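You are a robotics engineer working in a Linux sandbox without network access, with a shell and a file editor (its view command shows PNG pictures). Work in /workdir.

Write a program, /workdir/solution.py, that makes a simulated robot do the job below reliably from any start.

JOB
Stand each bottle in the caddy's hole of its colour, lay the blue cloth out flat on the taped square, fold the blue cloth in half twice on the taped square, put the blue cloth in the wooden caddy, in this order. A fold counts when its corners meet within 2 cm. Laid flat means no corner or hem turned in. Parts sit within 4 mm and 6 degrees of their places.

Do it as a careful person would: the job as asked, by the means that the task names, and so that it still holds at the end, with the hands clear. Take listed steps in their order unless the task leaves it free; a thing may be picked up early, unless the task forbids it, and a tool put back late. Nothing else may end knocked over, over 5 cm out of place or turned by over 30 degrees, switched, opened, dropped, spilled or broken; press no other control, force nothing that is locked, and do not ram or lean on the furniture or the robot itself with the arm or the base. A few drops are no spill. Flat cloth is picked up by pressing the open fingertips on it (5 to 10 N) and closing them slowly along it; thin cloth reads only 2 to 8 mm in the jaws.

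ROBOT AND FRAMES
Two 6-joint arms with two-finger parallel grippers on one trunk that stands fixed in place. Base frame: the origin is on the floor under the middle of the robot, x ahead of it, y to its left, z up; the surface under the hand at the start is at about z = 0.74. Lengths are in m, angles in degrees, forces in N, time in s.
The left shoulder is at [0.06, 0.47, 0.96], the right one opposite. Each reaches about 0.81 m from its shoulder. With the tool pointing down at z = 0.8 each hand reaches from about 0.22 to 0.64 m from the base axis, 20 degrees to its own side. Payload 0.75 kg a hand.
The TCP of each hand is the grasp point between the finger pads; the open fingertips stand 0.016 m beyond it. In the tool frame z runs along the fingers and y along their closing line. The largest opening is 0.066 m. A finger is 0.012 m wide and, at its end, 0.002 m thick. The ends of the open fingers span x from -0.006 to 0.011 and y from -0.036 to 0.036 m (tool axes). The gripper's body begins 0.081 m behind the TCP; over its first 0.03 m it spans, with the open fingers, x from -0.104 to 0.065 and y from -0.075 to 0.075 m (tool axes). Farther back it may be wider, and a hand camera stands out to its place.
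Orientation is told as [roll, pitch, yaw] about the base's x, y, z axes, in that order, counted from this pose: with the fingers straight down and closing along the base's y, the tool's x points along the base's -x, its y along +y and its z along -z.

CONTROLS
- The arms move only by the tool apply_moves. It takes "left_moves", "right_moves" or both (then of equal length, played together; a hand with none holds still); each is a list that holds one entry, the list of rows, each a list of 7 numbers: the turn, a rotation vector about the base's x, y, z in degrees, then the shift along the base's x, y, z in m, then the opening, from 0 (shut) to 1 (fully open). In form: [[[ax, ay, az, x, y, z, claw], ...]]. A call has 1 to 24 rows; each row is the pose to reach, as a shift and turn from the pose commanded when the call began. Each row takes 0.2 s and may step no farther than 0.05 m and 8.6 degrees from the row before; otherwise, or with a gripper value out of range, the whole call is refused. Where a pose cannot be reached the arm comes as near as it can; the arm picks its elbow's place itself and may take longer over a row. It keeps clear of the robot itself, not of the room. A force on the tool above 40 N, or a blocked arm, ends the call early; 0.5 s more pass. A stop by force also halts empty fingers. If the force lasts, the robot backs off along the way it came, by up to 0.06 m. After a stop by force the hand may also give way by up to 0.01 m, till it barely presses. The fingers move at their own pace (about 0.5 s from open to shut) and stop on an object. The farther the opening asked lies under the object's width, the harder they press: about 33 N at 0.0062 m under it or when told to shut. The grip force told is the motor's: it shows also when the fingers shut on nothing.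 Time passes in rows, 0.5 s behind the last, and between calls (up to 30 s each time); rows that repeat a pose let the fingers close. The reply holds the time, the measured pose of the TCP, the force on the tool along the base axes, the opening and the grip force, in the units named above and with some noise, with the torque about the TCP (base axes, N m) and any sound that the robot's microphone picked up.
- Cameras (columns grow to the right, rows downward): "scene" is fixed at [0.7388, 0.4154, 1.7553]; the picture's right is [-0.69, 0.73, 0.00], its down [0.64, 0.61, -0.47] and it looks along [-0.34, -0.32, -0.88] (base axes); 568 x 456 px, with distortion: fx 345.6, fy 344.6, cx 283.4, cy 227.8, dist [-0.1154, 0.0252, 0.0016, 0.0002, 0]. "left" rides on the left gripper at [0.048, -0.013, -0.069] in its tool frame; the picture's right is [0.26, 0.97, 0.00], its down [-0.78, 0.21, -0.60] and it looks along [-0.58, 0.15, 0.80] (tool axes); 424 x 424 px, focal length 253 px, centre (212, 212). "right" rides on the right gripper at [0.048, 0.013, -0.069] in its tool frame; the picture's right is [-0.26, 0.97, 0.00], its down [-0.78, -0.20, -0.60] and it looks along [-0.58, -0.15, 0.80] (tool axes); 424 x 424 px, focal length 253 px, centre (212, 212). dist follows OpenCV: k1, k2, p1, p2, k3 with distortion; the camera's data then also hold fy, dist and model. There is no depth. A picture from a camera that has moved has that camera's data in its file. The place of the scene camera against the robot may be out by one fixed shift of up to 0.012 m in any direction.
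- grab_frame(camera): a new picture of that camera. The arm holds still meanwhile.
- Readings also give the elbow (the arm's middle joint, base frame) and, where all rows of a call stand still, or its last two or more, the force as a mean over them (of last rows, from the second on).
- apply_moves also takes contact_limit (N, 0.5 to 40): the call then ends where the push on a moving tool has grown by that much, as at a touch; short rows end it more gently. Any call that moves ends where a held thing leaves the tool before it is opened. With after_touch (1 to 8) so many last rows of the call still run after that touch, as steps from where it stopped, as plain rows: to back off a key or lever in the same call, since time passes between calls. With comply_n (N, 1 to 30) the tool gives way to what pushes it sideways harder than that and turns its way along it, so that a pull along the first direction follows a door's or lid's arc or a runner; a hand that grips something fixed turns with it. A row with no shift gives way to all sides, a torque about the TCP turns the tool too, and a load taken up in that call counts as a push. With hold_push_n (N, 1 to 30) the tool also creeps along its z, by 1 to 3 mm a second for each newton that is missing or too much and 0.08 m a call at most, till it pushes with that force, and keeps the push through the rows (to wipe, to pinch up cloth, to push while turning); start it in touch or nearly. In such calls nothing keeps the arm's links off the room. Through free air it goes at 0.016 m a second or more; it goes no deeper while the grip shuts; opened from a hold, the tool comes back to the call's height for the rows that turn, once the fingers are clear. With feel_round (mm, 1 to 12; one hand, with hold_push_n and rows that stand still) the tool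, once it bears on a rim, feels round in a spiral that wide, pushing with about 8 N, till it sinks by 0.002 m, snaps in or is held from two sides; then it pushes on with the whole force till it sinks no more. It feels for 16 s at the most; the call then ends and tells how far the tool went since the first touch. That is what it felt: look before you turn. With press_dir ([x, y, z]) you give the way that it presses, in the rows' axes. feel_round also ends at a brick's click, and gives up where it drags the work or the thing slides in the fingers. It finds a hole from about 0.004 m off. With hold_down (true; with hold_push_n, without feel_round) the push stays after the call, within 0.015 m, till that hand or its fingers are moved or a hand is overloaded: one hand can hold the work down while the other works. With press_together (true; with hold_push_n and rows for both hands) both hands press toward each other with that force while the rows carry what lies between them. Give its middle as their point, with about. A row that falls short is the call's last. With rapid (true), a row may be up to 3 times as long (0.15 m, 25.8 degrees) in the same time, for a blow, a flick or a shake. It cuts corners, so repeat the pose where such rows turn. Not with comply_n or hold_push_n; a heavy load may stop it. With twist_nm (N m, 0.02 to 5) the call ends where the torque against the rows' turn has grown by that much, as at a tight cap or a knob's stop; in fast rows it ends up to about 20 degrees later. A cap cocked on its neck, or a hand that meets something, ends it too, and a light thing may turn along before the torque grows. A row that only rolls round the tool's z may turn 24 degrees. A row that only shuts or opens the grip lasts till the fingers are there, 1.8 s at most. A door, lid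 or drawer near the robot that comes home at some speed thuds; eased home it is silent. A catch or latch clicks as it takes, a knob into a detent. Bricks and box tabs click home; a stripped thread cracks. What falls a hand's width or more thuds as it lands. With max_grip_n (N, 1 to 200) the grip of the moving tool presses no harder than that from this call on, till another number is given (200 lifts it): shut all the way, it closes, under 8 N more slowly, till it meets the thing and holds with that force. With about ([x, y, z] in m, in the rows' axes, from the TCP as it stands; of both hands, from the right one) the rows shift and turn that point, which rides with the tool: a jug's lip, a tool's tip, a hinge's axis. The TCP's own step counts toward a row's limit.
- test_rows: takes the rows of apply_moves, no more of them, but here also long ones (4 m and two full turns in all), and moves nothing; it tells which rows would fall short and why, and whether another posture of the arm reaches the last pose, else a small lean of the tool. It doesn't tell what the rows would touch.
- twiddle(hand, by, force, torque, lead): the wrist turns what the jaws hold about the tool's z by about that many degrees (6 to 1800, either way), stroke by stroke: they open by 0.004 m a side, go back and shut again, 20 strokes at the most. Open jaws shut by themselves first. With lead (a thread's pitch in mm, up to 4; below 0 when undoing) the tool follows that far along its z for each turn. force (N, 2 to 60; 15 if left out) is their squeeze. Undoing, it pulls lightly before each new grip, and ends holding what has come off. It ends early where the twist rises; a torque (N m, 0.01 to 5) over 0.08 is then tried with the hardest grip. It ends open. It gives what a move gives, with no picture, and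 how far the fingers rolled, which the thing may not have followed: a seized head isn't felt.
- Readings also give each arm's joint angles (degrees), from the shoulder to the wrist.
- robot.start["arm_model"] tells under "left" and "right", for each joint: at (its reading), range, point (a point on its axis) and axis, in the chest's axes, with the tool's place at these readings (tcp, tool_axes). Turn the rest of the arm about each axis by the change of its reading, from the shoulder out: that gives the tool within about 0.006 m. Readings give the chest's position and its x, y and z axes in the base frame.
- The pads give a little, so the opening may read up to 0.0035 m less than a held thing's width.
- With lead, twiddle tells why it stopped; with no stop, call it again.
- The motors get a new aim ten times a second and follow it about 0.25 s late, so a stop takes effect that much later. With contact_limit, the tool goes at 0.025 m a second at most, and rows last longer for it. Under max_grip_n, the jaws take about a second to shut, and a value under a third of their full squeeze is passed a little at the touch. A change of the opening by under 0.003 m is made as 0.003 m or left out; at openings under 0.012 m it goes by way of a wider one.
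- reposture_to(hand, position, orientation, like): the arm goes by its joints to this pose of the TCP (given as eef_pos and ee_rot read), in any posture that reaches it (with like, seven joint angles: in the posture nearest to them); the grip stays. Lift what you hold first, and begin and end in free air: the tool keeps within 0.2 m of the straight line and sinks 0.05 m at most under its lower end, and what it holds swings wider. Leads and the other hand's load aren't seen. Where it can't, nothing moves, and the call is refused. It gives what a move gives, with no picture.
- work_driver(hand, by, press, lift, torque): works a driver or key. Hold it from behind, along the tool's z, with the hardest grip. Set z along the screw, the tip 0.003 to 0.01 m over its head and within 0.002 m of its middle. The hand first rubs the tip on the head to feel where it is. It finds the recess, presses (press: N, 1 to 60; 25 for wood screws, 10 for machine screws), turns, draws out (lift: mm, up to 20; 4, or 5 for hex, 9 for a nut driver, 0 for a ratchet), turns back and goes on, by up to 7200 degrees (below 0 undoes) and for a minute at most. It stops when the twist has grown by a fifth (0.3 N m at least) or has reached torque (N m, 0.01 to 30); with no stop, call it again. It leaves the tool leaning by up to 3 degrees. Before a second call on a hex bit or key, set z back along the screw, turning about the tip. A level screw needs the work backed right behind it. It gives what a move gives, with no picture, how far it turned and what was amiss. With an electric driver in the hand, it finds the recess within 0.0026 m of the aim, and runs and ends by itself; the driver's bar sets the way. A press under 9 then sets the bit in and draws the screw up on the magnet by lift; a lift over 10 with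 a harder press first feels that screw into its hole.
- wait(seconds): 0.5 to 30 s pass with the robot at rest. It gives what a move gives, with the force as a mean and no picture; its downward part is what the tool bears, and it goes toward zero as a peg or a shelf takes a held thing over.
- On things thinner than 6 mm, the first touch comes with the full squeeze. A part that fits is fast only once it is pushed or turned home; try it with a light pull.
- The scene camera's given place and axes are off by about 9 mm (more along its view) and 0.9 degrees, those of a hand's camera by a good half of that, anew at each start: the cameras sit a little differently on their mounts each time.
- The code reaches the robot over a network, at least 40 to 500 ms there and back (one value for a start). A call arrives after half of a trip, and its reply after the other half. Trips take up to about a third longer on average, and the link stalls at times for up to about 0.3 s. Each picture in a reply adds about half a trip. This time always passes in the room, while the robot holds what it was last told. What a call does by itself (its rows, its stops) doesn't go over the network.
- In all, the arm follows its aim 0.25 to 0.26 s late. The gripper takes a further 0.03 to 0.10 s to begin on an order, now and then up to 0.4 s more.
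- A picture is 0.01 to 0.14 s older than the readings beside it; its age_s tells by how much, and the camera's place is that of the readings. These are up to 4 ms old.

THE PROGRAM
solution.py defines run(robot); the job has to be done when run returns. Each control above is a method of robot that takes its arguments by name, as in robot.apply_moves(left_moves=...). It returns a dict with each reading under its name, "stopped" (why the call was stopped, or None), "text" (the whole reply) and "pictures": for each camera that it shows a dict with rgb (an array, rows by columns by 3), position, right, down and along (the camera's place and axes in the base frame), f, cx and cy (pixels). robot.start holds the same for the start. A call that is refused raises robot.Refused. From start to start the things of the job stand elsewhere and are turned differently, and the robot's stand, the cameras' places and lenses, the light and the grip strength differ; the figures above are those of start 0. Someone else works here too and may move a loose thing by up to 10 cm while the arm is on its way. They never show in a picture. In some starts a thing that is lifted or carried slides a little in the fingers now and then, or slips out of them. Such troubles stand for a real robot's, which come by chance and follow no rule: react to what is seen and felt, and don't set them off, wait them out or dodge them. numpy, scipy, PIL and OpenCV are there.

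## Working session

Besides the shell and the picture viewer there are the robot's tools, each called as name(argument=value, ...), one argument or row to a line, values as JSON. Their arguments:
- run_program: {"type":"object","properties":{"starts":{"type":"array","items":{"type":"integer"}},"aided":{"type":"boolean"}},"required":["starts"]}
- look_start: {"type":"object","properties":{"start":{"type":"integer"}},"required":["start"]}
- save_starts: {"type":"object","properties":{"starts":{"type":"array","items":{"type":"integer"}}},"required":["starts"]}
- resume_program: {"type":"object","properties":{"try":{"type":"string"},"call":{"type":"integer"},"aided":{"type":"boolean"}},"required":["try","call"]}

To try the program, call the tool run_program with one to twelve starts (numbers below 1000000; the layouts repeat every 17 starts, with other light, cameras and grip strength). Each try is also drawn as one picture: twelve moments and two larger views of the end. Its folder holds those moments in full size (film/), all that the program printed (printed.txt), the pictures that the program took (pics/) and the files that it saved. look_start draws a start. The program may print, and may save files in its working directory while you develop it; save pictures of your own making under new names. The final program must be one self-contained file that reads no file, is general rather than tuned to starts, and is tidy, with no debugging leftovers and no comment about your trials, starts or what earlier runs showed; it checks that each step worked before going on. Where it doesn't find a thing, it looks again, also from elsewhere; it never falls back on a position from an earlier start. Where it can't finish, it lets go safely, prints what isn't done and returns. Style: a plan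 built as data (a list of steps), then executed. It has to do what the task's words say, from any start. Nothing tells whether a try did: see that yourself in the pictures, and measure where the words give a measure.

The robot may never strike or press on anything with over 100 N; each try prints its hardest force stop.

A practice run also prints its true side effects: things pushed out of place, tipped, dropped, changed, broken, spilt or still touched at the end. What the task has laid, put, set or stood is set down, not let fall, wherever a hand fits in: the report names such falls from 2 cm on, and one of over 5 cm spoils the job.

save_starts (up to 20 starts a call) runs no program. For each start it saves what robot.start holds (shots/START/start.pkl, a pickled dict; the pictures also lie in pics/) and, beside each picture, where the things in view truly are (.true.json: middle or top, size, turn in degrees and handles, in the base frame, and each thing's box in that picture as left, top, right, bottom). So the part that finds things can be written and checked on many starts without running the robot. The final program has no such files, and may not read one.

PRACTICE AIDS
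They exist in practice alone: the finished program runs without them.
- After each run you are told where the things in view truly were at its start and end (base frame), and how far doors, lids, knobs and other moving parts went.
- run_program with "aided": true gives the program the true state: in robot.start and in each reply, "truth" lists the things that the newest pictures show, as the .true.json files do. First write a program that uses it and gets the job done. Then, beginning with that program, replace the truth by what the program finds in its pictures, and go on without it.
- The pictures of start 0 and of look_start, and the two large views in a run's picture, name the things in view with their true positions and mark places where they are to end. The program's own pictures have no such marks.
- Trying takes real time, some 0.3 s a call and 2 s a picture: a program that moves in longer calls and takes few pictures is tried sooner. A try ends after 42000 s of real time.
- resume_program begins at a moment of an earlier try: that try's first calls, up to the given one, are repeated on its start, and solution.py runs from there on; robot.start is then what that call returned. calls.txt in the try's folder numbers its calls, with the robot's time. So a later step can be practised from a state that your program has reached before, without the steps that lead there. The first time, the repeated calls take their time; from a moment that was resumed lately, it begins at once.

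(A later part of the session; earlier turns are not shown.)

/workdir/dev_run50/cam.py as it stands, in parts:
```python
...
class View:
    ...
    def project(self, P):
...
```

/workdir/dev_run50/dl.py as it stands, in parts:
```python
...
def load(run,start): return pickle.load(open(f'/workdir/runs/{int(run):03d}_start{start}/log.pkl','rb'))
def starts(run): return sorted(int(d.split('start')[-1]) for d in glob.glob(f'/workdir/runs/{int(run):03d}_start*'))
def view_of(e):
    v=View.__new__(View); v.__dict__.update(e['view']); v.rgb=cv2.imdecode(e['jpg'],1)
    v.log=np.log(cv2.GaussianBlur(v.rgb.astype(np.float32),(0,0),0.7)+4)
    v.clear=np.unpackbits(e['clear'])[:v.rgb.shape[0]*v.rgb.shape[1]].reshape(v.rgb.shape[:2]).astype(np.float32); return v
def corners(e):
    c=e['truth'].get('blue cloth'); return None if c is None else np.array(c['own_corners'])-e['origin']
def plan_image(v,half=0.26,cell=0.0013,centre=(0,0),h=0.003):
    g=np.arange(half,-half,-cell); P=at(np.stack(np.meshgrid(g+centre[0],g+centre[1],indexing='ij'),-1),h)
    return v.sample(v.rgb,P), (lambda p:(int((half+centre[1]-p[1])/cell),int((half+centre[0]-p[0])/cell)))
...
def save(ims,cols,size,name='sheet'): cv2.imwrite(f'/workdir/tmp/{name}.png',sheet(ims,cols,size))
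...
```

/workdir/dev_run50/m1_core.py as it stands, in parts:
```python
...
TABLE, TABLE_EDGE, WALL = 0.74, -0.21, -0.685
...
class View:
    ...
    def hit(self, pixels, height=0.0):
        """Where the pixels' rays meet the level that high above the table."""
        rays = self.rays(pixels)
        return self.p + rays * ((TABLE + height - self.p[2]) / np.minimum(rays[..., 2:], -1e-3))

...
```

```bash
cd /workdir && diff dev_run41/m5_cloth.py dev/m5_cloth.py | grep -v "^---" | cut -c1-210 | sed -n 1,140p; diff dev_run41/m1_core.py dev/m1_core.py | head -40 | cut -c1-160
```

```text
7c7
< OFF_CORNER, HEM_BITE, TIP_BITE = 0.035, 0.028, 0.03
> OFF_CORNER, HEM_BITE, TIP_BITE, CORNER_BITE = 0.035, 0.028, 0.03, 0.034
11,12c11,14
< # How thick a pinch of both layers of the halved cloth reads, and how high it is lifted to arch the hems.
< BOTH_LAYERS, TENT = (0.0029, 0.007), 0.055
> # How thick a pinch of both layers of the halved cloth reads.
> BOTH_LAYERS = (0.0029, 0.007)
> # How high its fold is lifted to arch the hems, and how low the arch is taken; the second is tried after a miss.
> ARCHES = ((0.05, 0.01), (0.058, 0.007))
14a17,23
> # The way into the tray, told from its middle: x, y, height, and the wrist's tilt ahead and away from the bottles.
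> # It curves in from the tray's far side, which turns the trailing cloth so that it fits between the walls.
> TOWPATH = ((0.034, 0.277, 0.025, 15, 0), (0.068, 0.226, 0.028, 20, 0), (0.067, 0.163, 0.034, 20, 0), (0.06, 0.138, 0.055, 20, 0),
>            (0.046, 0.094, 0.06, 20, 0), (0.017, 0.028, 0.052, 10, 10), (-0.02, -0.041, 0.03, 0, 22), (-0.023, -0.046, 0.016, 0, 22))
> STRAIGHT = ((0.022, 0.265, 0.025, 15, 0), (0.027, 0.21, 0.028, 20, 0), (0.019, 0.163, 0.034, 20, 0), (0.015, 0.138, 0.055, 20, 0), (0.011, 0.09, 0.06, 20, 0), (0.003, 0.02, 0.052, 10, 10), (-0.007, -0.045, 0.
> CURVED = TOWPATH  #dev
> TOW_LEVER = 0.095
92c101
<     def leg(self, middle, height, way, tilt=0.0, step=0.025):
>     def leg(self, middle, height, way, tilt=0.0, step=0.025, claw=None):
94c103
<         return leg(step, **{hand: to(at(middle, height) + turn @ offset, tilted(turn @ R, way, tilt))
>         return leg(step, **{hand: to(at(middle, height) + turn @ offset, tilted(turn @ R, way, tilt), claw)
115,116c124,125
<         # In a row: pinches that caught nothing, spreads, and spreads that came out nearly flat.
<         self.misses, self.spreads, self.near_misses = 0, 0, 0
>         # In a row: pinches that caught nothing, attempts to open it up, spreads, and spreads that came out nearly flat.
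>         self.misses, self.openings, self.spreads, self.near_misses = 0, 0, 0, 0
362,363c371,373
<         options = [(min(vertex.unlike_corner, 6.0) + cost / 2 + self.chance.random(), pinch)
<                    for vertex in sorted(outline.vertices, key=lambda v: v.unlike_corner)[:5]
>         """The pinch at the likeliest corner; the more often that has led nowhere, the more is left to chance."""
>         doubts = {vertex: min(vertex.unlike_corner, 6.0) + self.openings ** 2 * self.chance.random() for vertex in outline.vertices}
>         options = [(doubts[vertex] + cost / 2 + self.chance.random(), pinch) for vertex in sorted(doubts, key=doubts.get)[:5]
469c479,484
<         self.let_go(HANDS)
>         say("   release", which := self.chance.choice(TUNE["release"]))  #dev
>         if which == "still": return self.let_go(HANDS)  #dev
>         say("   set", cloth_mm(), spread_of(), "tilt", [np.round(np.degrees(np.arcsin(self.arms[h].pose()[1][:2, 2]))).tolist() for h in HANDS])  #dev
>         # The fingers open on their way ahead, or the pinched hem would fall back onto the cloth.
>         self.move(carry.leg([end + 0.014, 0], 0.031, 0, 20, claw=0.35), carry.leg([end + 0.042, 0], 0.022, 0, 5, 0.016),
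>                   carry.leg([end + 0.042, 0], 0.09, 0, 0, 0.035), free=False)
514,517c529,531
<         if hem:
<             return self.spread(hem)
<         held = self.first_hold(outline)
<         return self.open_up(held) if held else self.fetch()
>         held = not hem and self.openings < 5 and self.first_hold(outline)
>         self.openings = self.openings + 1 if held else 0
>         return self.spread(hem) if hem else self.open_up(held) if held else self.fetch()
560a575,590
>     def take_arch(self, place, way):
>         """The right hand lifts the fold till the hems arch, and the left hand shuts on both of them."""
>         left, right = self.arms["left"], self.arms["right"]
>         for tent, low in ARCHES:
>             self.move(leg(0.015, right=to(at(right.aim[0], tent)), left=to(at(place - 0.015 * way, tent + 0.03))),
>                       leg(0.015, left=to(at(place, low))), leg(left=to()))
>             self.rig.settle(["left"], 0.003, 0.004)
>             TUNE["pics"] and self.rig.look("left", "open"); say("   open", cloth_mm(), np.round((left.pose()[0] - left.aim[0]) * 1000, 1), left.force)  #dev
>             self.move(leg(rows=4, left=to(claw=0.3)), free=False, max_grip_n=200)
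>             self.move(leg(left=to(claw=0.0)), leg(rows=2, left=to()), free=False, max_grip_n=CLOTH_GRIP)
>             TUNE["pics"] and self.rig.look("left", "shut"); say("   arch", round(left.opening * 1000, 1), left.grip, round(right.opening * 1000, 1), cloth_mm(), spread_of())  #dev
>             if BOTH_LAYERS[0] < left.opening < BOTH_LAYERS[1]:
>                 return
>             self.move(leg(rows=3, left=to(claw=1.0)), leg(left=to()), free=False, max_grip_n=200)
>         raise Miss("the fingers have not caught both hems")
> 
568,569c598,599
<         trial = {k: self.chance.choice(TUNE[k]) for k in ("ridge", "low", "tent", "unlean")}  #dev
<         ridge = DOUBLE_RIDGES[(self.misses + trial["ridge"]) % len(DOUBLE_RIDGES)]  #dev
>         trial = {k: self.chance.choice(TUNE[k]) for k in ("aside", "shift")}  #dev
>         fold = fold + trial["shift"] * along(heading(way) + 90)  #dev
579,586c609,610
<         TENT = trial["tent"]  #dev
<         self.move(leg(0.015, right=to(at(right.aim[0], TENT)), left=to(at(arch - 0.015 * way, TENT + 0.03))),
<                   leg(0.015, left=to(at(arch, trial["low"]))), leg(left=to()))
<         self.rig.settle(["left"], 0.003, 0.004)
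<         TUNE["pics"] and self.rig.look("left", "open"); say("   open", cloth_mm(), np.round((left.pose()[0] - left.aim[0]) * 1000, 1), left.force)  #dev
<         self.move(leg(rows=4, left=to(claw=0.3)), free=False, max_grip_n=200)
<         self.move(leg(left=to(claw=0.0)), leg(rows=2, left=to()), free=False, max_grip_n=CLOTH_GRIP)
<         TUNE["pics"] and self.rig.look("left", "shut"); say("   arch", round(left.opening * 1000, 1), left.grip, round(right.opening * 1000, 1), cloth_mm(), spread_of())  #dev
>         arch = arch + trial["aside"] * along(heading(way) + 90)  #dev
>         self.take_arch(arch, way)
588c612
<         self.move(leg(0.015, left=to(level, tool(heading(way), trial["unlean"])), right=to(R=tool(heading(way), -12))))
>         self.move(leg(0.015, left=to(level, tool(heading(way), 18)), right=to(R=tool(heading(way), -12))))
590,591c614,615
<         length, carry = outline.sides.max() / 2, Carry(self.arms.values(), heading(-way) - 90, 0.002)
<         self.move(*carry.hoist(length + 0.03, np.array([TABLE_EDGE - 0.033, 0.0]), 0, 25))
>         length, carry = (outline.sides.max() - ridge[1]) / 2 - 0.008, Carry(self.arms.values(), heading(-way) - 90, 0.002)
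>         self.move(*carry.hoist(0.145, np.array([TABLE_EDGE - 0.033, 0.0]), 0, 25))
601a626,637
>     def tow(self, arm, way, path):
>         """The legs that drag the cloth along a path by one corner; the hand turns with the cloth as it trails behind."""
>         carry, here, legs = Carry([arm], way), np.r_[arm.aim[0][:2], arm.aim[0][2] - TABLE, 0, 0], []
>         for goal in path:
>             steps = int(np.ceil(dist(here[:3], goal[:3]) / 0.016))
>             stride = (goal - here) / steps
>             for _ in range(steps):
>                 here, way = here + stride, heading(TOW_LEVER * along(way) + stride[:2])
>                 p, R, _, _ = carry.leg(here[:2], here[2], way, here[3])[0][arm.name]
>                 legs.append(leg(**{arm.name: to(p, tilted(R, way + 90, here[4]))}))
>         return legs
> 
603c639
<         """Takes the folded cloth by its last fold and draws it over the caddy's rim into the tray."""
>         """Takes the folded cloth by the corner where its folds meet, and draws it over the caddy's rim into the tray."""
605,607c641,643
<         near_right, far_right, far_left, near_left = self.outline().box
<         edge, outward = (far_left + far_right) / 2, unit(far_right - near_right)
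<         TUNE["pics"] and close_up(self, near_left, "corner")  #dev
>         outline = self.outline()
>         corner, outward = outline.box[1], along(outline.skew - 45)
>         vertex = next((vertex for vertex in outline.vertices if dist(vertex.place, corner) < 0.015), None)
610,613c646,649
<         caddy = self.bottles.caddy
<         pinch = easiest(self.edge_pinches("right", edge, outward, 0.034, -1, layers=4, margin=0.01))
<         pinch = easiest(self.edge_pinches("right", edge, outward, self.chance.choice(TUNE["bite"]), -1, layers=4, margin=0.01)); say("   bite", pinch.bite)  #dev
<         pinch.sweep = 1.0
>         caddy, bite = self.bottles.caddy, CORNER_BITE + 0.005 * (self.misses % 3)
>         pinch = easiest(self.edge_pinches("right", vertex.place if vertex else corner, outward, bite, -1,
>                                           layers=4, vertex=vertex, margin=0.01))
>         pinch.sweep, pinch.catch = 1.0, (0.0025, JAW)
616,626c652,655
<         length, way = dist(far_right, near_right) - pinch.bite, caddy.yaw - 90
<         carry = Carry([pinch.arm], heading(outward))
< 
<         def station(advance, height, tilt, step=0.016):
<             return carry.leg(caddy.tray + advance * along(way), height, way, tilt, step)
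< 
<         # The bend that takes the cloth, trailing on the table, to the front of the tray.
<         ends = np.array([carry.middle, carry.middle + 0.07 * outward, caddy.tray - 0.33 * along(way), caddy.tray - 0.2 * along(way)])
<         bend = [carry.leg(np.array([(1 - s) ** 3, 3 * s * (1 - s) ** 2, 3 * s * s * (1 - s), s ** 3]) @ ends, 0.028,
<                           carry.way + (way - carry.way) * s ** 1.5, min(25, 80 * s), 0.016) for s in np.linspace(0.1, 1, 10)]
<         self.move(*bend, station(-0.15, RIM + 0.033, 25))
>         TOWPATH = globals()[(which := self.chance.choice(TUNE["path"]))]; say("   path", which, "bite", bite)  #dev
>         legs = self.tow(pinch.arm, heading(outward),
>                         [np.r_[caddy.tray + x * along(caddy.yaw) + y * along(caddy.yaw + 90), rest] for x, y, *rest in TOWPATH])
>         self.move(*legs[:len(legs) // 2])
255c255
<     xs, ys = np.arange(0.0, 1.0, cell), np.arange(-0.6, 0.6, cell)
---
>     xs, ys = np.arange(-0.36, 0.9, cell), np.arange(-0.5, 0.5, cell)
291,292c291,292
< def register(view, shift_doubt, turn_doubt):
<     """Corrects the view's camera pose by the tape; gives the fit's information matrix, or None."""
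---
> def register(view, shift_doubt, turn_doubt, centre=(0.0, 0.0)):
>     """Corrects the view's camera pose by the tape that shows around centre; gives the fit's information matrix, or None."""
295,296c295,297
<     doubt = np.repeat([shift_doubt, turn_doubt], 3)
<     change = np.zeros(6)
---
>     doubt, rough = np.repeat([shift_doubt, turn_doubt], 3), turn_doubt > 0.03
>     change = -np.r_[centre, np.zeros(4)]
>     view.p = p + change[:3]
304c305
<     for reach, scale in stages[0 if turn_doubt > 0.03 else 1:]:
---
>     for reach, scale in stages[0 if rough else 1:]:
312c313,314
<     if good.mean() < 0.8:
---
>     sides = np.bincount((2 * rows[good, 2] + (rows[good, 3] > 0)).astype(int))
>     if good.mean() < 0.8 or (rough and (sides > 10).sum() < 3):
694c696,700
<         information = register(view, *((0.02, 0.08) if doubt[3:5].sum() > np.radians(1.5) ** 2 else (0.004, 0.012)))
---
>         if doubt[3:5].sum() < np.radians(1.5) ** 2:
>             information = register(view, 0.004, 0.012)
>         else:
>             centre, _ = search_square(view) or ((0.0, 0.0), 0)
>             information = register(view, 0.02, 0.08, centre)
```

```bash
cd /workdir/dev && cat t89.py; cat t40.py
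```

```text
from dl import *
# t89.py run start:n,... tags cols size : pictures with those tags after call n
run=sys.argv[1]; ims=[]
for a in sys.argv[2].split(','):
    s,n=a.split(':'); L=[e for e in load(run,s) if e['n']>=int(n)]
    for tag in sys.argv[3].split(','):
        e=next((e for e in L if e['tag']==tag),None)
        if e is not None: ims.append(cv2.resize(draw(e,'raw',f'{run}/{s}'),None,fx=2,fy=2,interpolation=cv2.INTER_CUBIC))
save(ims,int(sys.argv[-2]),int(sys.argv[-1]))
from dl import *
# t40.py run:start:n,n ... cols size  -> raw pictures
ims=[]
for a in sys.argv[1:-2]:
    r,s,ns=a.split(':'); L=load(r,s)
    for n in ns.split(','):
        for e in L:
            if str(e['n'])==n or e['tag']==n:
                im=draw(e,'raw',f'{r}/{s}'); ims.append(cv2.resize(im,None,fx=2,fy=2,interpolation=cv2.INTER_CUBIC))
save(ims,int(sys.argv[-2]),int(sys.argv[-1]))
```

```bash
cd /workdir/dev && python3 t89.py 051 103:241,100:302,102:282,106:398,108:631,109:489,109:606,107:562 open,shut 4 440
```

```text
(no output)
```

View /workdir/tmp/sheet.png

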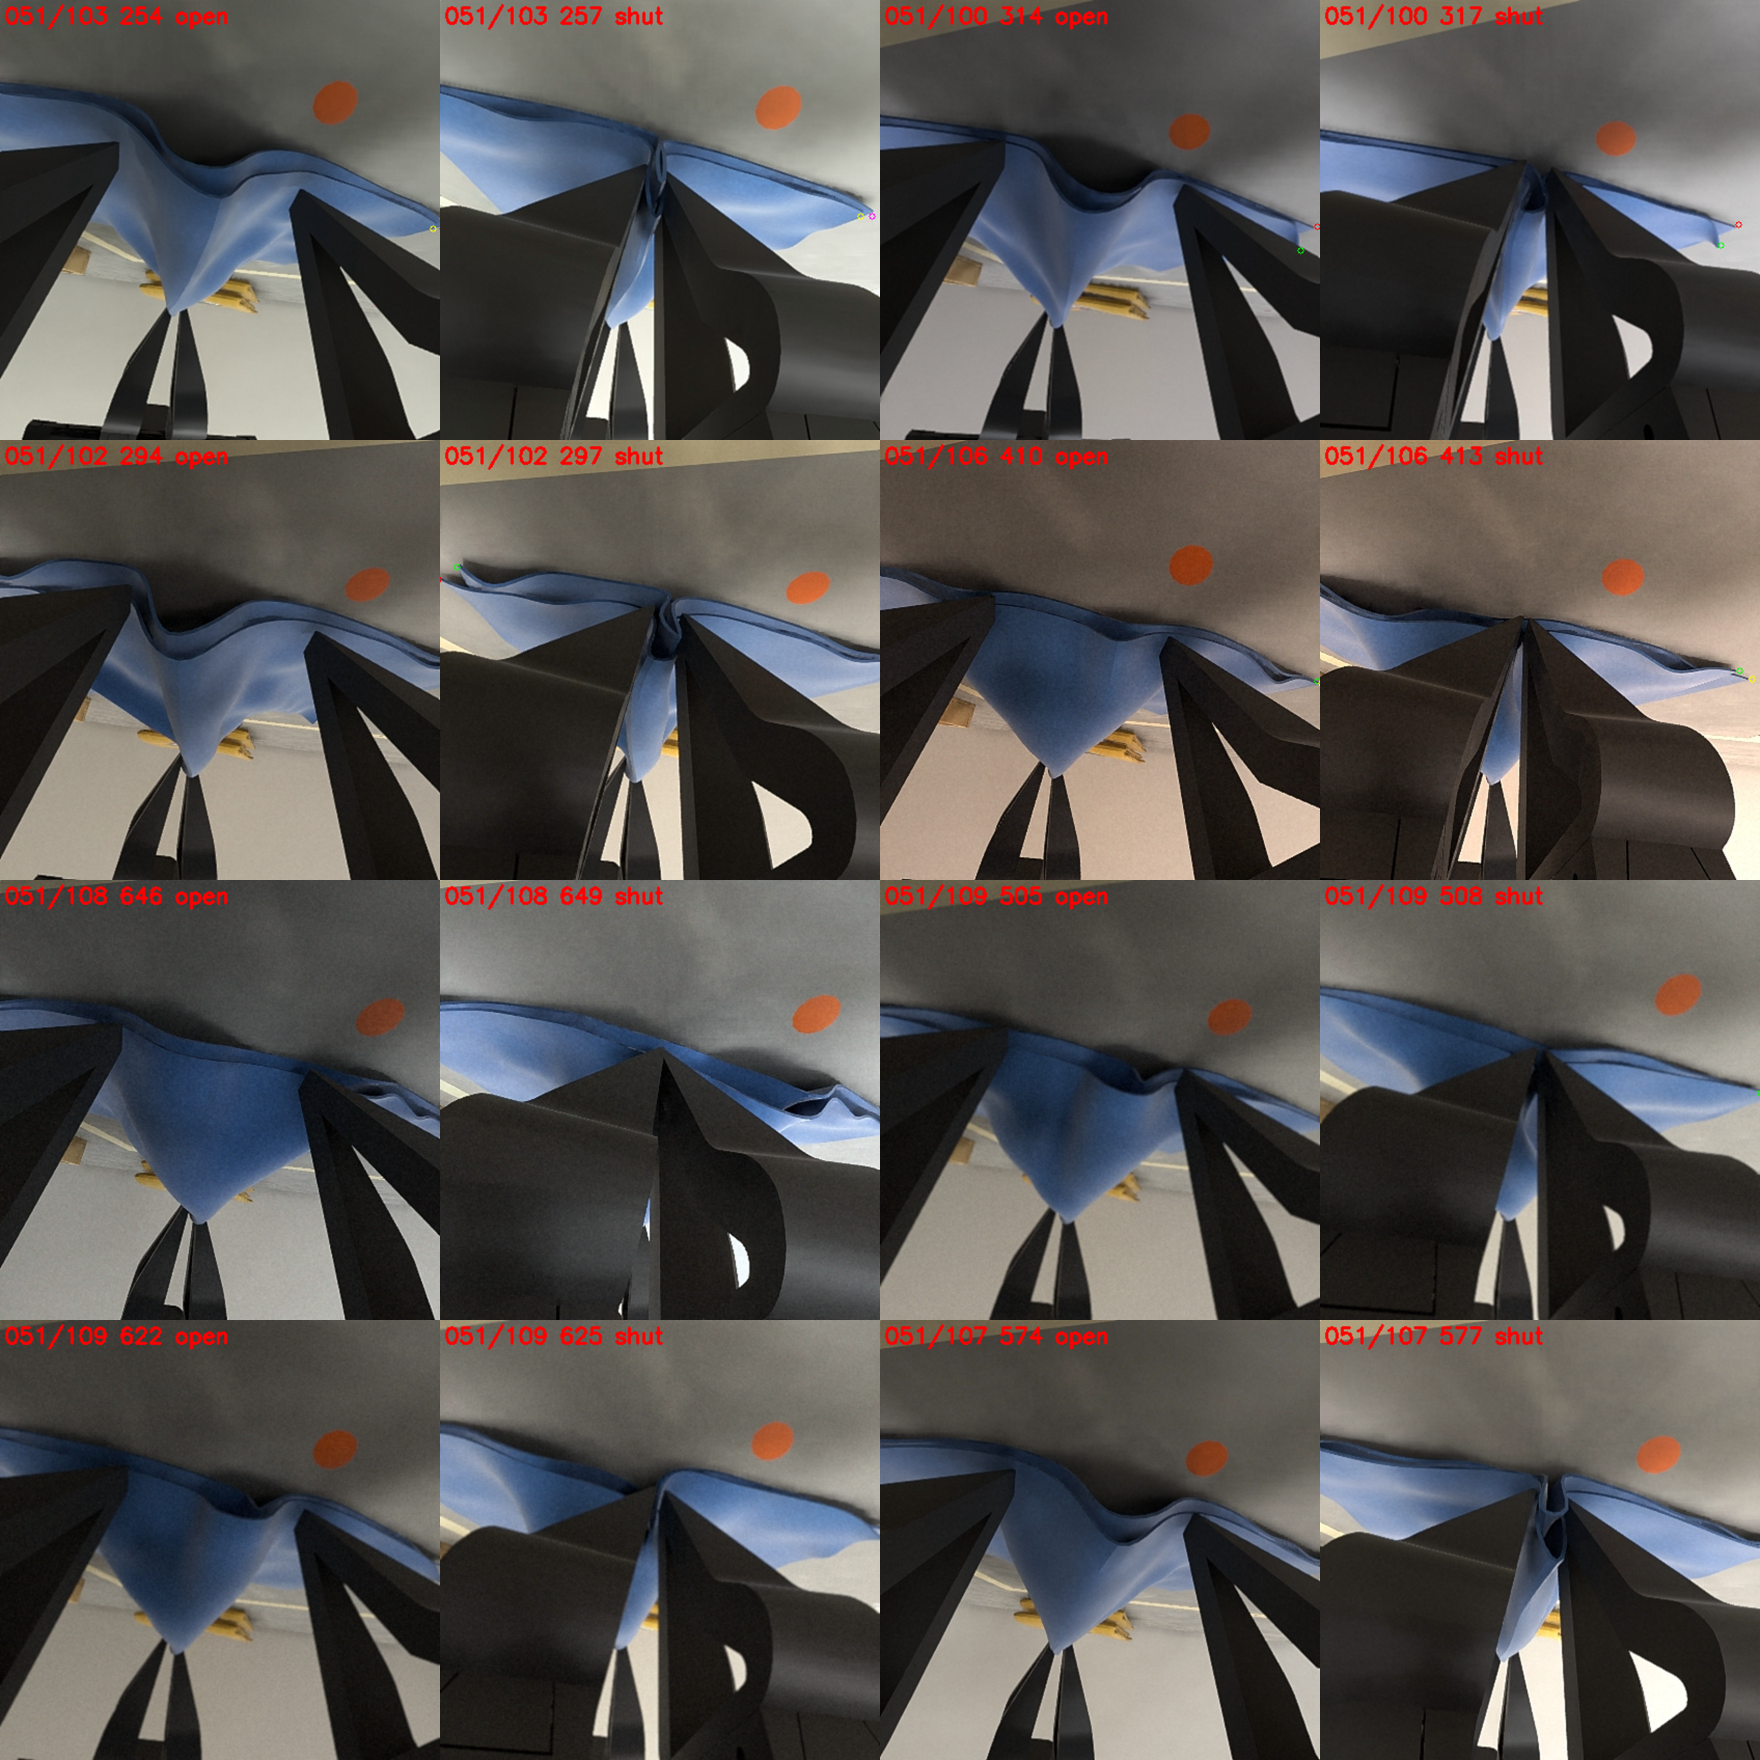

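```bash
cd /workdir/dev && cat dl.py | head -60; cat t94.py; cat t98.py
```

```text
"""offline helpers: load logged views, make sheets"""
import pickle,sys,glob,os
os.chdir('/workdir/dev')
for _p in sorted(glob.glob('m[0-9]_*.py')): exec(compile(open(_p).read(),_p,'exec'))
from sheet import sheet
def say(*a):
    if VERBOSE: print(*a)
VERBOSE=bool(os.environ.get('V'))
np.set_printoptions(suppress=True,linewidth=200,precision=4)
def load(run,start): return pickle.load(open(f'/workdir/runs/{int(run):03d}_start{start}/log.pkl','rb'))
def starts(run): return sorted(int(d.split('start')[-1]) for d in glob.glob(f'/workdir/runs/{int(run):03d}_start*'))
def view_of(e):
    v=View.__new__(View); v.__dict__.update(e['view']); v.rgb=cv2.imdecode(e['jpg'],1)
    v.log=np.log(cv2.GaussianBlur(v.rgb.astype(np.float32),(0,0),0.7)+4)
    v.clear=np.unpackbits(e['clear'])[:v.rgb.shape[0]*v.rgb.shape[1]].reshape(v.rgb.shape[:2]).astype(np.float32); return v
def corners(e):
    c=e['truth'].get('blue cloth'); return None if c is None else np.array(c['own_corners'])-e['origin']
def plan_image(v,half=0.26,cell=0.0013,centre=(0,0),h=0.003):
    g=np.arange(half,-half,-cell); P=at(np.stack(np.meshgrid(g+centre[0],g+centre[1],indexing='ij'),-1),h)
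    return v.sample(v.rgb,P), (lambda p:(int((half+centre[1]-p[1])/cell),int((half+centre[0]-p[0])/cell)))
def draw(e,mode='raw',label='',marks=True):
    v=view_of(e); c=corners(e)
    if mode=='plan':
        im,px=plan_image(v); pts=[] if c is None else [px(v.hit(v.project(p),0.003)) for p in c]
    else:
        im=v.rgb; pts=[] if c is None else [tuple(int(x) for x in np.clip(v.project(p),-999,999)) for p in c]
    im=np.ascontiguousarray(im[...,::-1])
    if marks:
        for i,p in enumerate(pts): cv2.circle(im,p,3,[(0,0,255),(0,255,0),(0,255,255),(255,0,255)][i],1)
    if mode=='raw' and e['cam']!='scene': im=np.ascontiguousarray(im[::-1,::-1]) if False else im
    if mode=='zoom' and c is not None:
        m=np.mean(pts,0).astype(int); r=90 if e['cam']=='scene' else 150
        im=cv2.resize(cv2.getRectSubPix(im,(2*r,2*r),(float(m[0]),float(m[1]))),(400,400),interpolation=cv2.INTER_CUBIC)
    cv2.putText(im,f"{label} {e['n']} {e['tag']}",(4,22),0,0.7,(0,0,255),2); return im
def draw_outline(es,label='',half=0.26,cell=0.0013,centre=(0,0),o=None):
    vs=[view_of(e) for e in es]; o=o or Outline(vs); im,px=plan_image(vs[0],half,cell,centre); im=np.ascontiguousarray(im[...,::-1])
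    if len(vs)>1:
        im2=plan_image(vs[1],half,cell,centre)[0][...,::-1]; g=np.arange(half,-half,-cell); P=at(np.stack(np.meshgrid(g+centre[0],g+centre[1],indexing='ij'),-1))
        bad=vs[0].sample(vs[0].clear,P)<0.99; im[bad]=im2[bad]
    if o.found:
        for p,t in zip(o.points[::2],o.true_edge[::2]): cv2.circle(im,px(p),0,(255,255,255) if t else (0,0,255))
        for v in o.vertices:
            cv2.line(im,px(v.place),px(v.place+0.015*v.outward),(0,255,255),1); cv2.putText(im,f"{v.angle:.0f}/{v.unlike_corner:.1f}",px(v.place+0.03*v.outward+[0,0.03]),0,0.42,(0,255,255),1)
    c=corners(es[0])
    if c is not None:
        for i,p in enumerate(c): cv2.circle(im,px(p),3,[(0,0,255),(0,255,0),(0,160,255),(255,0,255)][i],1)
    cv2.putText(im,f"{label} {es[0]['n']} {es[0]['tag']}",(4,18),0,0.6,(0,0,255),2); return im
def save(ims,cols,size,name='sheet'): cv2.imwrite(f'/workdir/tmp/{name}.png',sheet(ims,cols,size))
if __name__=='__main__':
    # dl.py RUN starts|all tag[:mode],tag[:mode] cols size
    run=sys.argv[1]; ss=starts(run) if sys.argv[2]=='all' else sys.argv[2].split(','); ims=[]
    for s in ss:
        L=load(run,s)
        for t in sys.argv[3].split(','):
            t,_,mode=t.partition(':'); es=[e for e in L if t=='all' or e['tag']==t or (t.endswith('*') and e['tag'].startswith(t[:-1]))]
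            ims+=[draw(e,mode or 'raw',f's{s}') for e in es] or [np.zeros((9,9,3),np.uint8)]
    save(ims,int(sys.argv[4]),int(sys.argv[5]))
from dl import *
L=load(sys.argv[1],sys.argv[2]); ims=[]
for e in L[:int(sys.argv[3])]:
    v=view_of(e); im=np.ascontiguousarray(v.rgb[...,::-1])
    for sx in np.linspace(-1,1,15):
        for p in ((sx*0.17,0.19),(sx*0.17,-0.19),(0.17,sx*0.19),(-0.17,sx*0.19)):
            cv2.circle(im,tuple(int(x) for x in np.clip(v.project(at(np.array(p))),-999,999)),1,(0,0,255),-1)
    cv2.putText(im,f"{e['n']} {e['cam']}",(4,22),0,0.7,(0,0,255),2); ims.append(im)
save(ims,5,390)
from dl import *
# zoomed survey pictures after given calls: run:start:n
ims=[]
for a in sys.argv[1:]:
    r,s,n=a.split(':'); L=load(r,s)
    before=[e for e in L if e['tag']=='surveyl' and e['n']<=int(n)][-1]; e=next(e for e in L if e['tag']=='surveyl' and e['n']>int(n))
    v=view_of(e); im,px=plan_image(v,0.17,0.0008); im=np.ascontiguousarray(im[...,::-1]).astype(float)
    g=im[...,0]-cv2.GaussianBlur(im[...,0],(0,0),12); im=np.clip(im+2.5*g[...,None],0,255).astype(np.uint8)
    for i,p in enumerate(corners(e)): cv2.circle(im,px(p),3,(0,0,255),1); cv2.putText(im,f'{(p[2]-TABLE)*1000:.0f}',px(p+[0.004,-0.004,0]),0,0.5,(0,255,255),1)
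    cv2.putText(im,f'{s} {n}',(4,22),0,0.7,(0,0,255),2); ims.append(im)
save(ims,4,440)
```

```bash
cd /workdir/dev && cat > t101.py <<'EOF'
from dl import *
# zoomed raw crops (left & right survey) of the hem corner after fold 2: run:start:n
ims=[]
for a in sys.argv[1:]:
    r,s,n=a.split(':'); L=load(r,s)
    k=next(i for i,e in enumerate(L) if e['tag']=='surveyl' and e['n']>int(n)); e=L[k]
    v=view_of(e); C=corners(e)
    im,px=plan_image(v,0.11,0.0005,(-0.045,0.01)); im=np.ascontiguousarray(im[...,::-1]).astype(float)
    g=im[...,0]-cv2.GaussianBlur(im[...,0],(0,0),14); im=np.clip(im+2.0*g[...,None],0,255).astype(np.uint8)
    for i,p in enumerate(C):
        q=px(v.hit(v.project(p),0.003)); cv2.circle(im,q,3,[(0,0,255),(0,255,0),(0,255,255),(255,0,255)][i],1); cv2.putText(im,f'{(p[2]-TABLE)*1000:.0f}',(20+40*i,435),0,0.6,[(0,0,255),(0,255,0),(0,255,255),(255,0,255)][i],2)
    from scipy.spatial.distance import pdist
    cv2.putText(im,f'{s} {n} max {pdist(C).max()*1000:.0f}',(4,22),0,0.7,(0,0,255),2); ims.append(im)
save(ims,4,440)
EOF
python3 t101.py 51:100:302 51:100:630 51:101:349 51:102:406 51:103:241 51:103:521 51:104:455 51:105:523 51:105:713 51:106:245 51:107:562 51:108:391 51:109:259 51:113:213 51:113:454
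```

```text
(no output)
```

View /workdir/tmp/sheet.png

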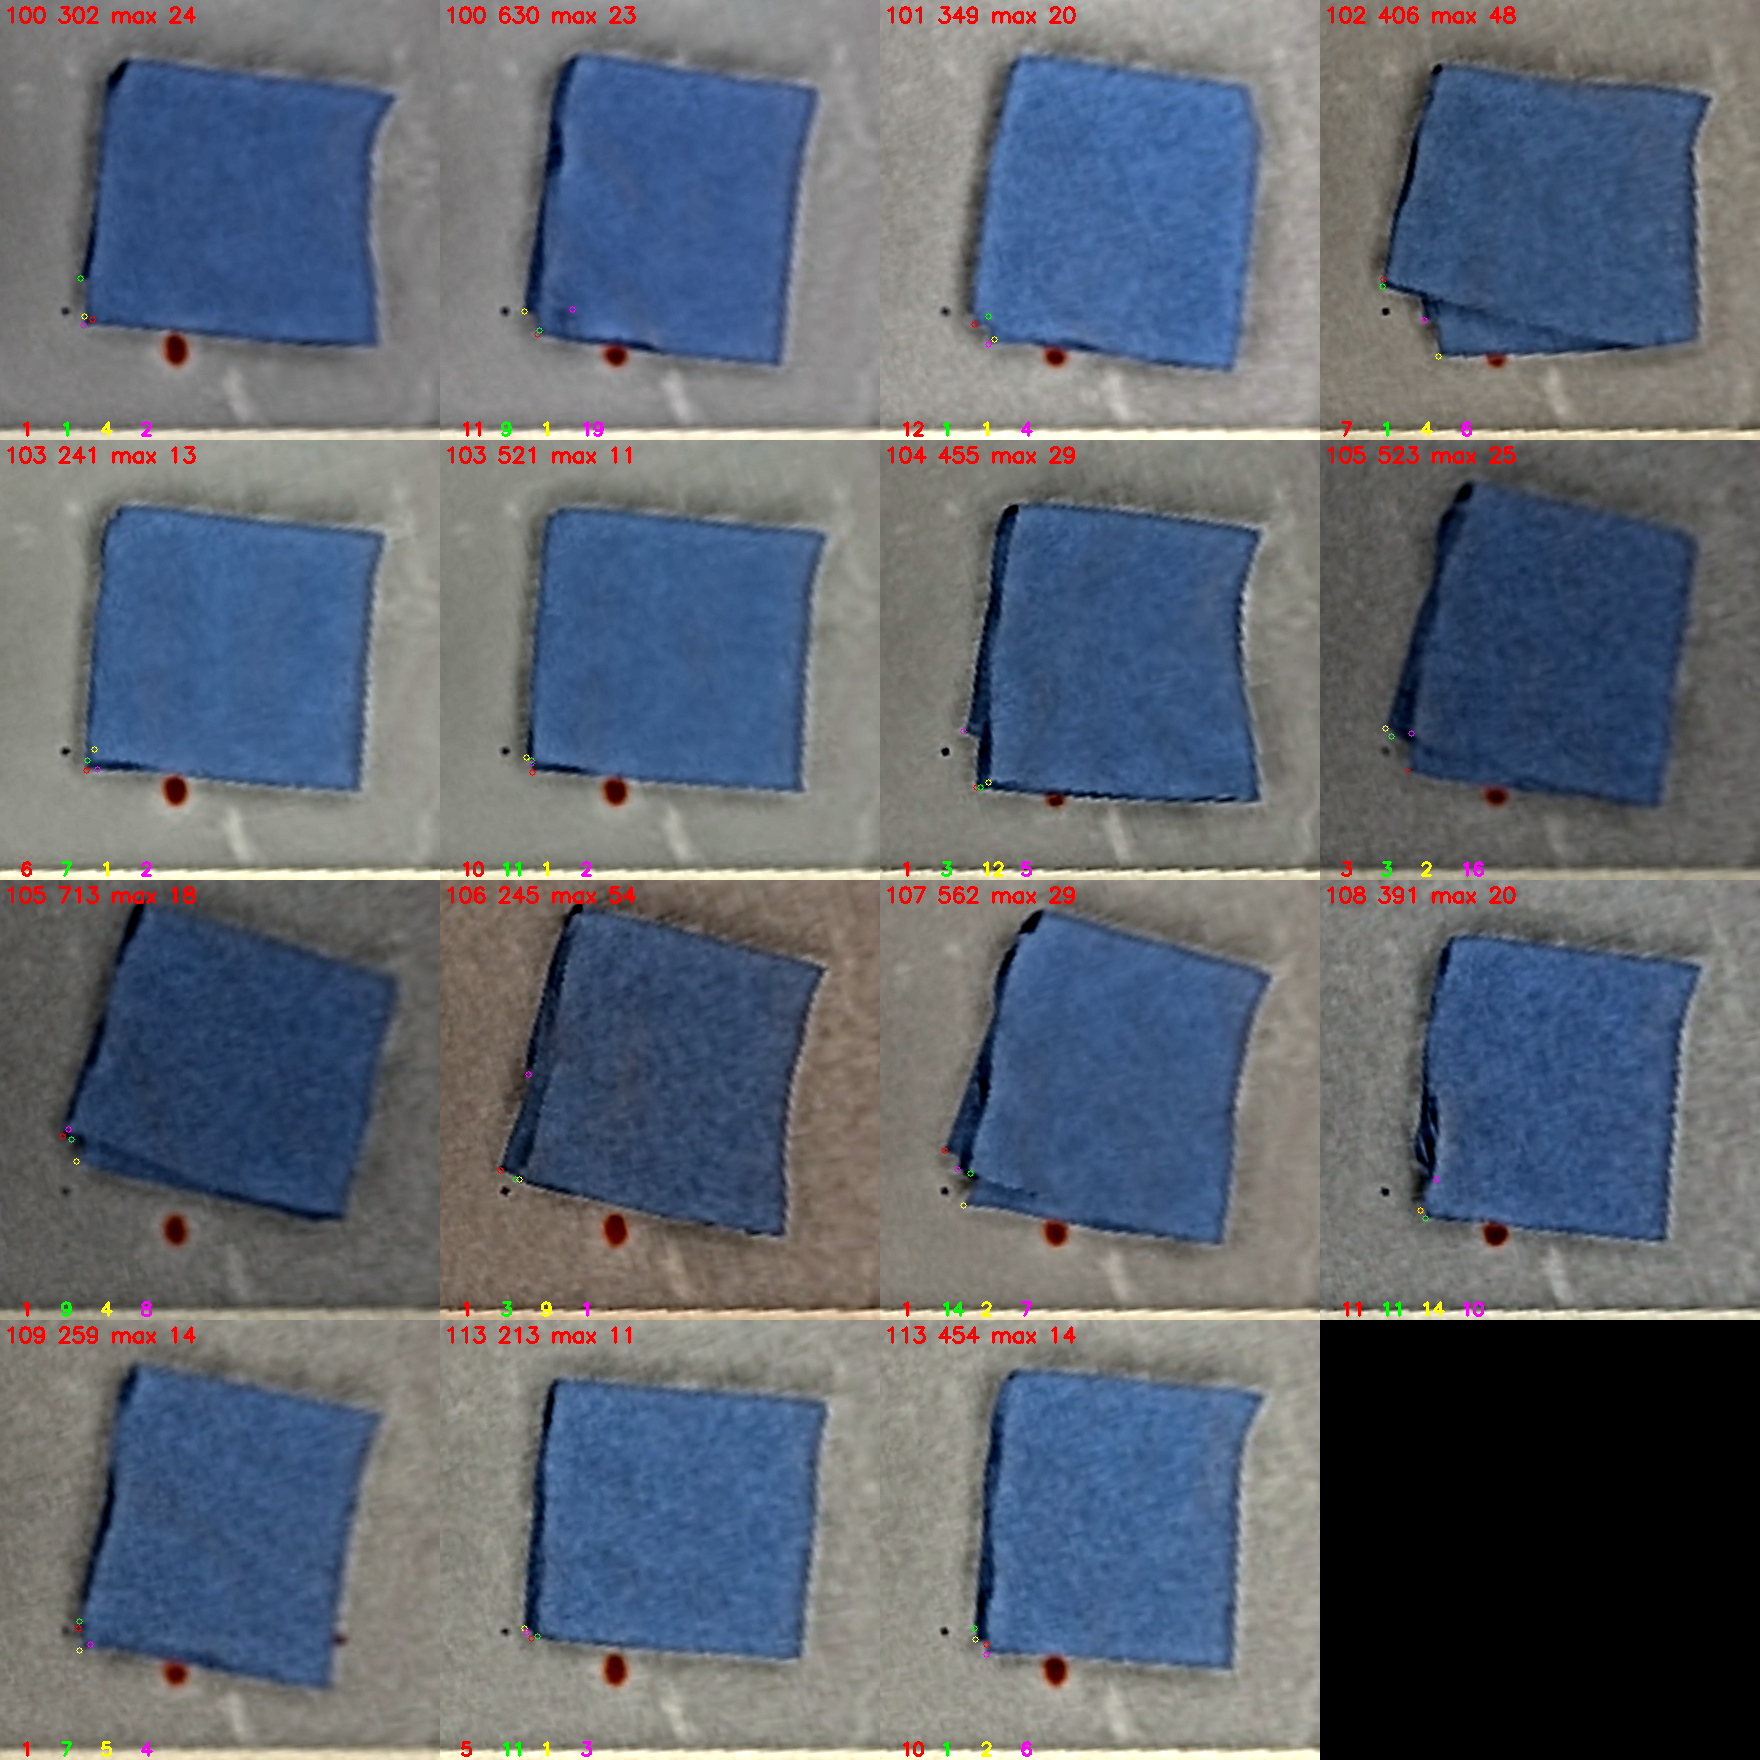

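```bash
cd /workdir/dev && cat > t102.py <<'EOF'
import re,glob,ast,sys,numpy as np
from scipy.spatial.distance import pdist
def cs(x):
    C=re.search(r'\[\[.*?\]\]',x); return np.array(ast.literal_eval(C[0])) if C else None
for r in sys.argv[1:]:
  for f in sorted(glob.glob(f'/workdir/runs/{int(r):03d}_start*/out.txt'),key=lambda f:int(re.findall(r'start(\d+)',f)[0])):
    s=int(re.findall(r'start(\d+)',f)[0]); cur=None; half=None
    for l in open(f):
        m=re.match(r'\[(\d+) t=([\d.]+)\] +(.*)',l)
        if not m: continue
        x=m[3]
        if x.startswith('FOLD 2'): cur=dict(n=m[1],half=half,arch=[])
        elif x.startswith('SURVEY'):
            C=cs(x)
            if cur and 'hang' in cur and pdist(C).max()<90:
                H=cur['half']; w=np.array([np.sin(np.radians(22)),np.cos(np.radians(22))]); side=H[:,:2]@w
                o=np.argsort(side); a,b=o[:2],o[2:]   # a: right half (leads?), b: left half
                a=a[np.argsort(-H[a,2])]; b=b[np.argsort(H[b,2])]; o=np.r_[a,b]
                f3=lambda P:' '.join('(%4d,%3d,%3d)'%tuple(p) for p in P)
                print(f"{s:3d} {cur['n']} {pdist(C).max():3.0f} z{H[o,2].tolist()}".ljust(34),'hang',f3(cur['hang'][o]-[-210,60,0]),'end',f3(C[o]-np.r_[np.median(C[:,:2],0),0]),cur['arch'])
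            cur=None; half=C
        elif cur and x.startswith('hang'): cur['hang']=cs(x)
        elif cur and x.startswith('arch'): cur['arch'].append(float(x.split()[1]))
EOF
python3 t102.py 51 41
```

```text
100 302  24 z[2, 1, 1, 13]         hang ( -43, 26, 69) ( -34, 22, 60) ( -31, 18, 57) ( -26, 15, 77) end (   1,  0,  4) (  -4,  0,  2) (  -1, -5,  1) (  20,  1,  1) [9.0, 4.0]
100 630  23 z[14, 1, 1, 15]        hang ( -47,  2, 69) ( -35, 22, 53) ( -32, 18, 54) ( -20, 24, 56) end (   5,-12, 19) (  -6,  1, 11) (  -4, -1,  9) (   4,  3,  1) [4.2]
101 349  20 z[7, 2, 3, 4]          hang ( -47,  7, 61) ( -42,-22, 50) ( -35,  9, 52) ( -38,  5, 61) end (   4, 11, 12) (  -6,  0,  4) (  -4, -3,  1) (   8,  0,  1) [3.9]
102 406  48 z[9, 2, 1, 2]          hang ( -47, 22, 83) ( -42, 23, 78) ( -30,  4, 38) ( -30,  9, 56) end (  11, 11,  7) (   8,  9,  1) ( -26,-17,  4) (  -8, -9,  6) [4.0]
103 241  13 z[6, 6, 5, 6]          hang ( -43, 26, 57) ( -44, 21, 66) ( -24, 19, 60) ( -24, 21, 63) end (  -2,  3,  6) (   2,  3,  7) (  -2, -4,  2) (   7, -3,  1) [4.8]
103 521  11 z[9, 9, 2, 3]          hang ( -42, 26, 56) ( -44, 25, 68) ( -27, 19, 58) ( -27, 23, 57) end (  -5,  0, 10) (   1,  1, 11) (  -1, -2,  2) (   2,  0,  1) [4.5]
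104 455  29 z[9, 1, 1, 4]          hang ( -47, 20, 64) ( -36, 15, 52) ( -35, 19, 48) ( -35, 21, 72) end (   1,  0, 12) (  -1,  0,  3) (  -1,  0,  1) (  26,  8,  5) [4.3]
105 523  25 z[9, 1, 1, 1]          hang ( -47, 14, 76) ( -46, 16, 54) ( -35, 20, 69) ( -37, 24, 71) end (   0, -2, 16) ( -18, -6,  3) (   0,  2,  3) (   3,  5,  2) [14.0, 4.1]
105 713  18 z[1, 1, 1, 9]          hang ( -32, 17, 71) ( -35, 24,101) ( -31, 22, 80) ( -12, 20, 79) end ( -12, -5,  4) (   4,  0,  8) (  -1,  0,  9) (   1,  0,  1) [7.8, 4.9]
106 245  54 z[9, 4, 1, 2]          hang ( -46, 30, 84) ( -40, 21, 68) ( -12, 21, 72) ( -15, 16, 86) end (  -2,  0,  9) (  -2,  0,  3) (   2,  6,  1) (  50, -7,  1) [7.8, 4.8]
107 562  29 z[10, 1, 1, 5]         hang ( -46, 25, 90) ( -35, 20, 58) ( -37, 24, 72) ( -29, 30, 79) end (  -1, -1, 14) ( -17, -3,  2) (   1,  1,  7) (  11,  5,  1) [9.9, 4.0]
108 391  20 z[1, 1, 1, 3]          hang ( -42, 29, 64) ( -31, 18, 52) ( -30, 24, 51) ( -29, 14, 66) end (   0,  2, 14) (  -4, -1, 11) (   0,  1, 11) (  15, -7, 10) [4.3]
109 259  14 z[2, 1, 1, 2]          hang ( -43, 26, 85) ( -42, 21, 55) ( -36,  7, 51) ( -40, 17, 57) end (   7,  1,  7) (  -7,  0,  5) (  -4, -5,  4) (   4,  0,  1) [4.1]
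113 213  11 z[7, 1, 4, 6]          hang ( -80, 11, 79) ( -67, 18, 68) ( -53, 24, 69) ( -38, 25, 59) end (  -1, -1, 11) (  -2, -1,  5) (   1,  1,  3) (   3,  1,  1) [4.7]
113 454  14 z[7, 2, 3, 5]          hang ( -70, 12, 67) ( -54, 12, 56) ( -36, 24, 56) ( -14, 15, 56) end (  -1, -1, 10) (  -6, -3,  6) (   1,  1,  2) (   7,  1,  1) [4.8]
 88 233  17 z[2, 1, 1, 6]          hang ( -44, 21, 73) ( -39, 18, 66) ( -37, 19, 62) ( -14, 15, 74) end (   0,  1,  5) (  -2, -1,  4) (   0, -1,  3) (  14,  2,  1) [4.2]
 88 413  45 z[9, 1, 3, 4]          hang ( -47, 26, 87) ( -47,  8, 72) ( -32, 23, 71) ( -29, 13, 74) end (   0,  1,  7) (  -3, -6,  2) (   0,  3,  1) (  42, -1,  1) [4.4]
 88 600  36 z[9, 6, 1, 12]         hang ( -78,-10, 95) ( -47, 13, 81) ( -46, 25, 85) ( -33, 15,102) end (   3, -4, 30) (  -8, -3, 10) (  -3,  3,  3) (  20,  7,  1) [4.8]
 89 313  16 z[6, 5, 1, 10]         hang ( -46, 20, 79) ( -45, 13, 71) ( -36, 23, 67) ( -20, 20, 74) end (   2,  0,  9) (  -4, -4,  9) (  -2,  0,  2) (   7,  3,  1) [4.2]
 89 448  14 z[2, 1, 1, 9]          hang ( -43, 18, 94) ( -40, 20, 72) ( -34, 15, 72) ( -27, 17, 71) end (   8,  0,  9) (  -5,  0,  9) (  -2, -1,  7) (   2,  0,  1) [4.4]
 91 422  24 z[15, 10, 3, 4]        hang ( -46, 27, 83) ( -42, 25, 87) ( -24, 19, 68) ( -22, 17, 81) end (  -4,  2, 17) (   6,  1, 14) ( -13, -7,  1) (   4, -1,  4) [13.6]
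 92 479  15 z[3, 1, 1, 2]          hang ( -24, 11, 91) ( -17,  6, 72) ( -22, 19, 76) (  -6, 24, 79) end (   5, -3,  7) (  -9, -3,  4) (  -2,  3,  4) (   2,  4,  3) [4.4]
 93 234  10 z[3, 1, 6, 7]          hang ( -51, 13,108) ( -50, 23, 95) ( -38, 20, 92) ( -37, 17, 89) end (   3,  1,  6) (  -3,  4,  3) (  -5, -1,  1) (   4, -1,  1) [3.8]
 93 393  23 z[7, 6, 1, 9]          hang ( -46, 14, 82) ( -47,  5, 68) ( -42, 19, 71) ( -31, 19, 78) end (   0, -3, 12) (  -8, -7, 10) (   0,  3,  4) (   8,  5,  1) [4.2]
 94 271  26 z[8, 2, 1, 5]          hang ( -47, 22, 91) ( -39, 13, 79) ( -19, 14, 85) ( -15, 12, 93) end (  -3,  2, 12) (  -5, -2,  5) (   3,  6,  1) (  15,-13,  1) [4.2]
 94 381  76 z[5, 2, 1, 3]          hang ( -46, 22, 92) ( -26,-15, 80) ( -29, 23, 88) ( -25,  6, 97) end (  -3, 18,  8) (  -1,-20,  3) (   1, 15,  6) (  65,-15,  1) [4.2]
 94 579  15 z[2, 1, 1, 15]         hang ( -46, -4, 79) ( -40, 18, 77) (  -9,  9, 76) (  -1, 23, 87) end (  -1, -5,  7) (  -2, -1,  3) (   1,  2,  3) (  11,  1,  1) [3.9]
 95 358  22 z[4, 1, 1, 2]          hang ( -48, 29, 96) ( -42,  8, 75) ( -39, 19, 75) ( -39, 15, 89) end (   3,  0,  9) (  -6, -7,  2) (  -3,  0,  1) (  12,  4,  4) [4.1]
 95 461  20 z[3, 1, 3, 6]          hang ( -41, 21, 90) ( -40,  2, 71) ( -39, 22, 71) (  -8, 14, 87) end (   4, -2, 10) (  -5,-11,  8) (  -4,  2,  4) (   7,  3,  3) [4.1]
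 97 414  19 z[13, 9, 1, 2]         hang ( -46, 29, 82) ( -47,  7, 73) ( -34, 19, 69) ( -24, 20, 78) end (  -2,  1, 15) (   0,-10, 14) (   0, -1,  4) (   6,  1,  1) [5.3]
 98 288  32 z[3, 1, 1, 15]         hang ( -45, 17, 82) ( -14,-23, 68) ( -28, 13, 69) (  -9, 13, 81) end (  -1, -3,  7) ( -10,-17, 12) (   1,  3,  7) (   9,  6,  1) [5.0]
 98 406  15 z[5, 2, 1, 11]         hang ( -46, 11, 85) ( -44,  9, 76) ( -47, 15, 69) ( -32, 14, 75) end (   1, -2, 13) (  -3, -2, 10) (  -1,  2, 11) (   5,  4,  1) [5.4]
 99 279  18 z[9, 5, 1, 3]          hang ( -45, 19, 81) ( -41, 13, 68) ( -32, 13, 69) ( -19, 19, 79) end (  -1, -1, 13) (  -3, -1,  8) (   1,  1,  1) (  13,  3,  2) [4.0]
 99 456  25 z[10, 1, 1, 2]         hang ( -57, 14, 99) (  -7, -8, 75) (   0,  8, 81) (  -2, 24, 91) end (   4,  0, 15) (  -9, -3,  5) (  -4,  0,  1) (  12, 10,  2) [4.0]
```

```bash
cd /workdir/dev && cat > t103.py <<'EOF'
from dl import *
from scipy.spatial.distance import pdist
ims=[]
for r in sys.argv[1].split(','):
  for s in starts(r):
    for e in load(r,s):
        if e['tag']==sys.argv[2]:
            v=view_of(e); C=corners(e); m=np.median([v.project(p) for p in C],0); R=int(sys.argv[3]); k=440/(2*R)
            im=cv2.resize(cv2.getRectSubPix(np.ascontiguousarray(v.rgb[...,::-1]),(2*R,2*R),(float(m[0]),float(m[1]))),(440,440),interpolation=cv2.INTER_CUBIC)
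            for i,p in enumerate(C): cv2.circle(im,tuple(int(x) for x in (v.project(p)-m+R)*k),2,[(0,0,255),(0,255,0),(0,255,255),(255,0,255)][i],1)
            im=np.ascontiguousarray(im[::-1,::-1]) if len(sys.argv)>4 else im
            cv2.putText(im,f'{s} {e["n"]} max {pdist(C).max()*1000:.0f}',(4,22),0,0.7,(0,0,255),2); ims.append(im)
save(ims,4,440)
EOF
python3 t103.py 41 corner 110 flip
```

```text
(no output)
```

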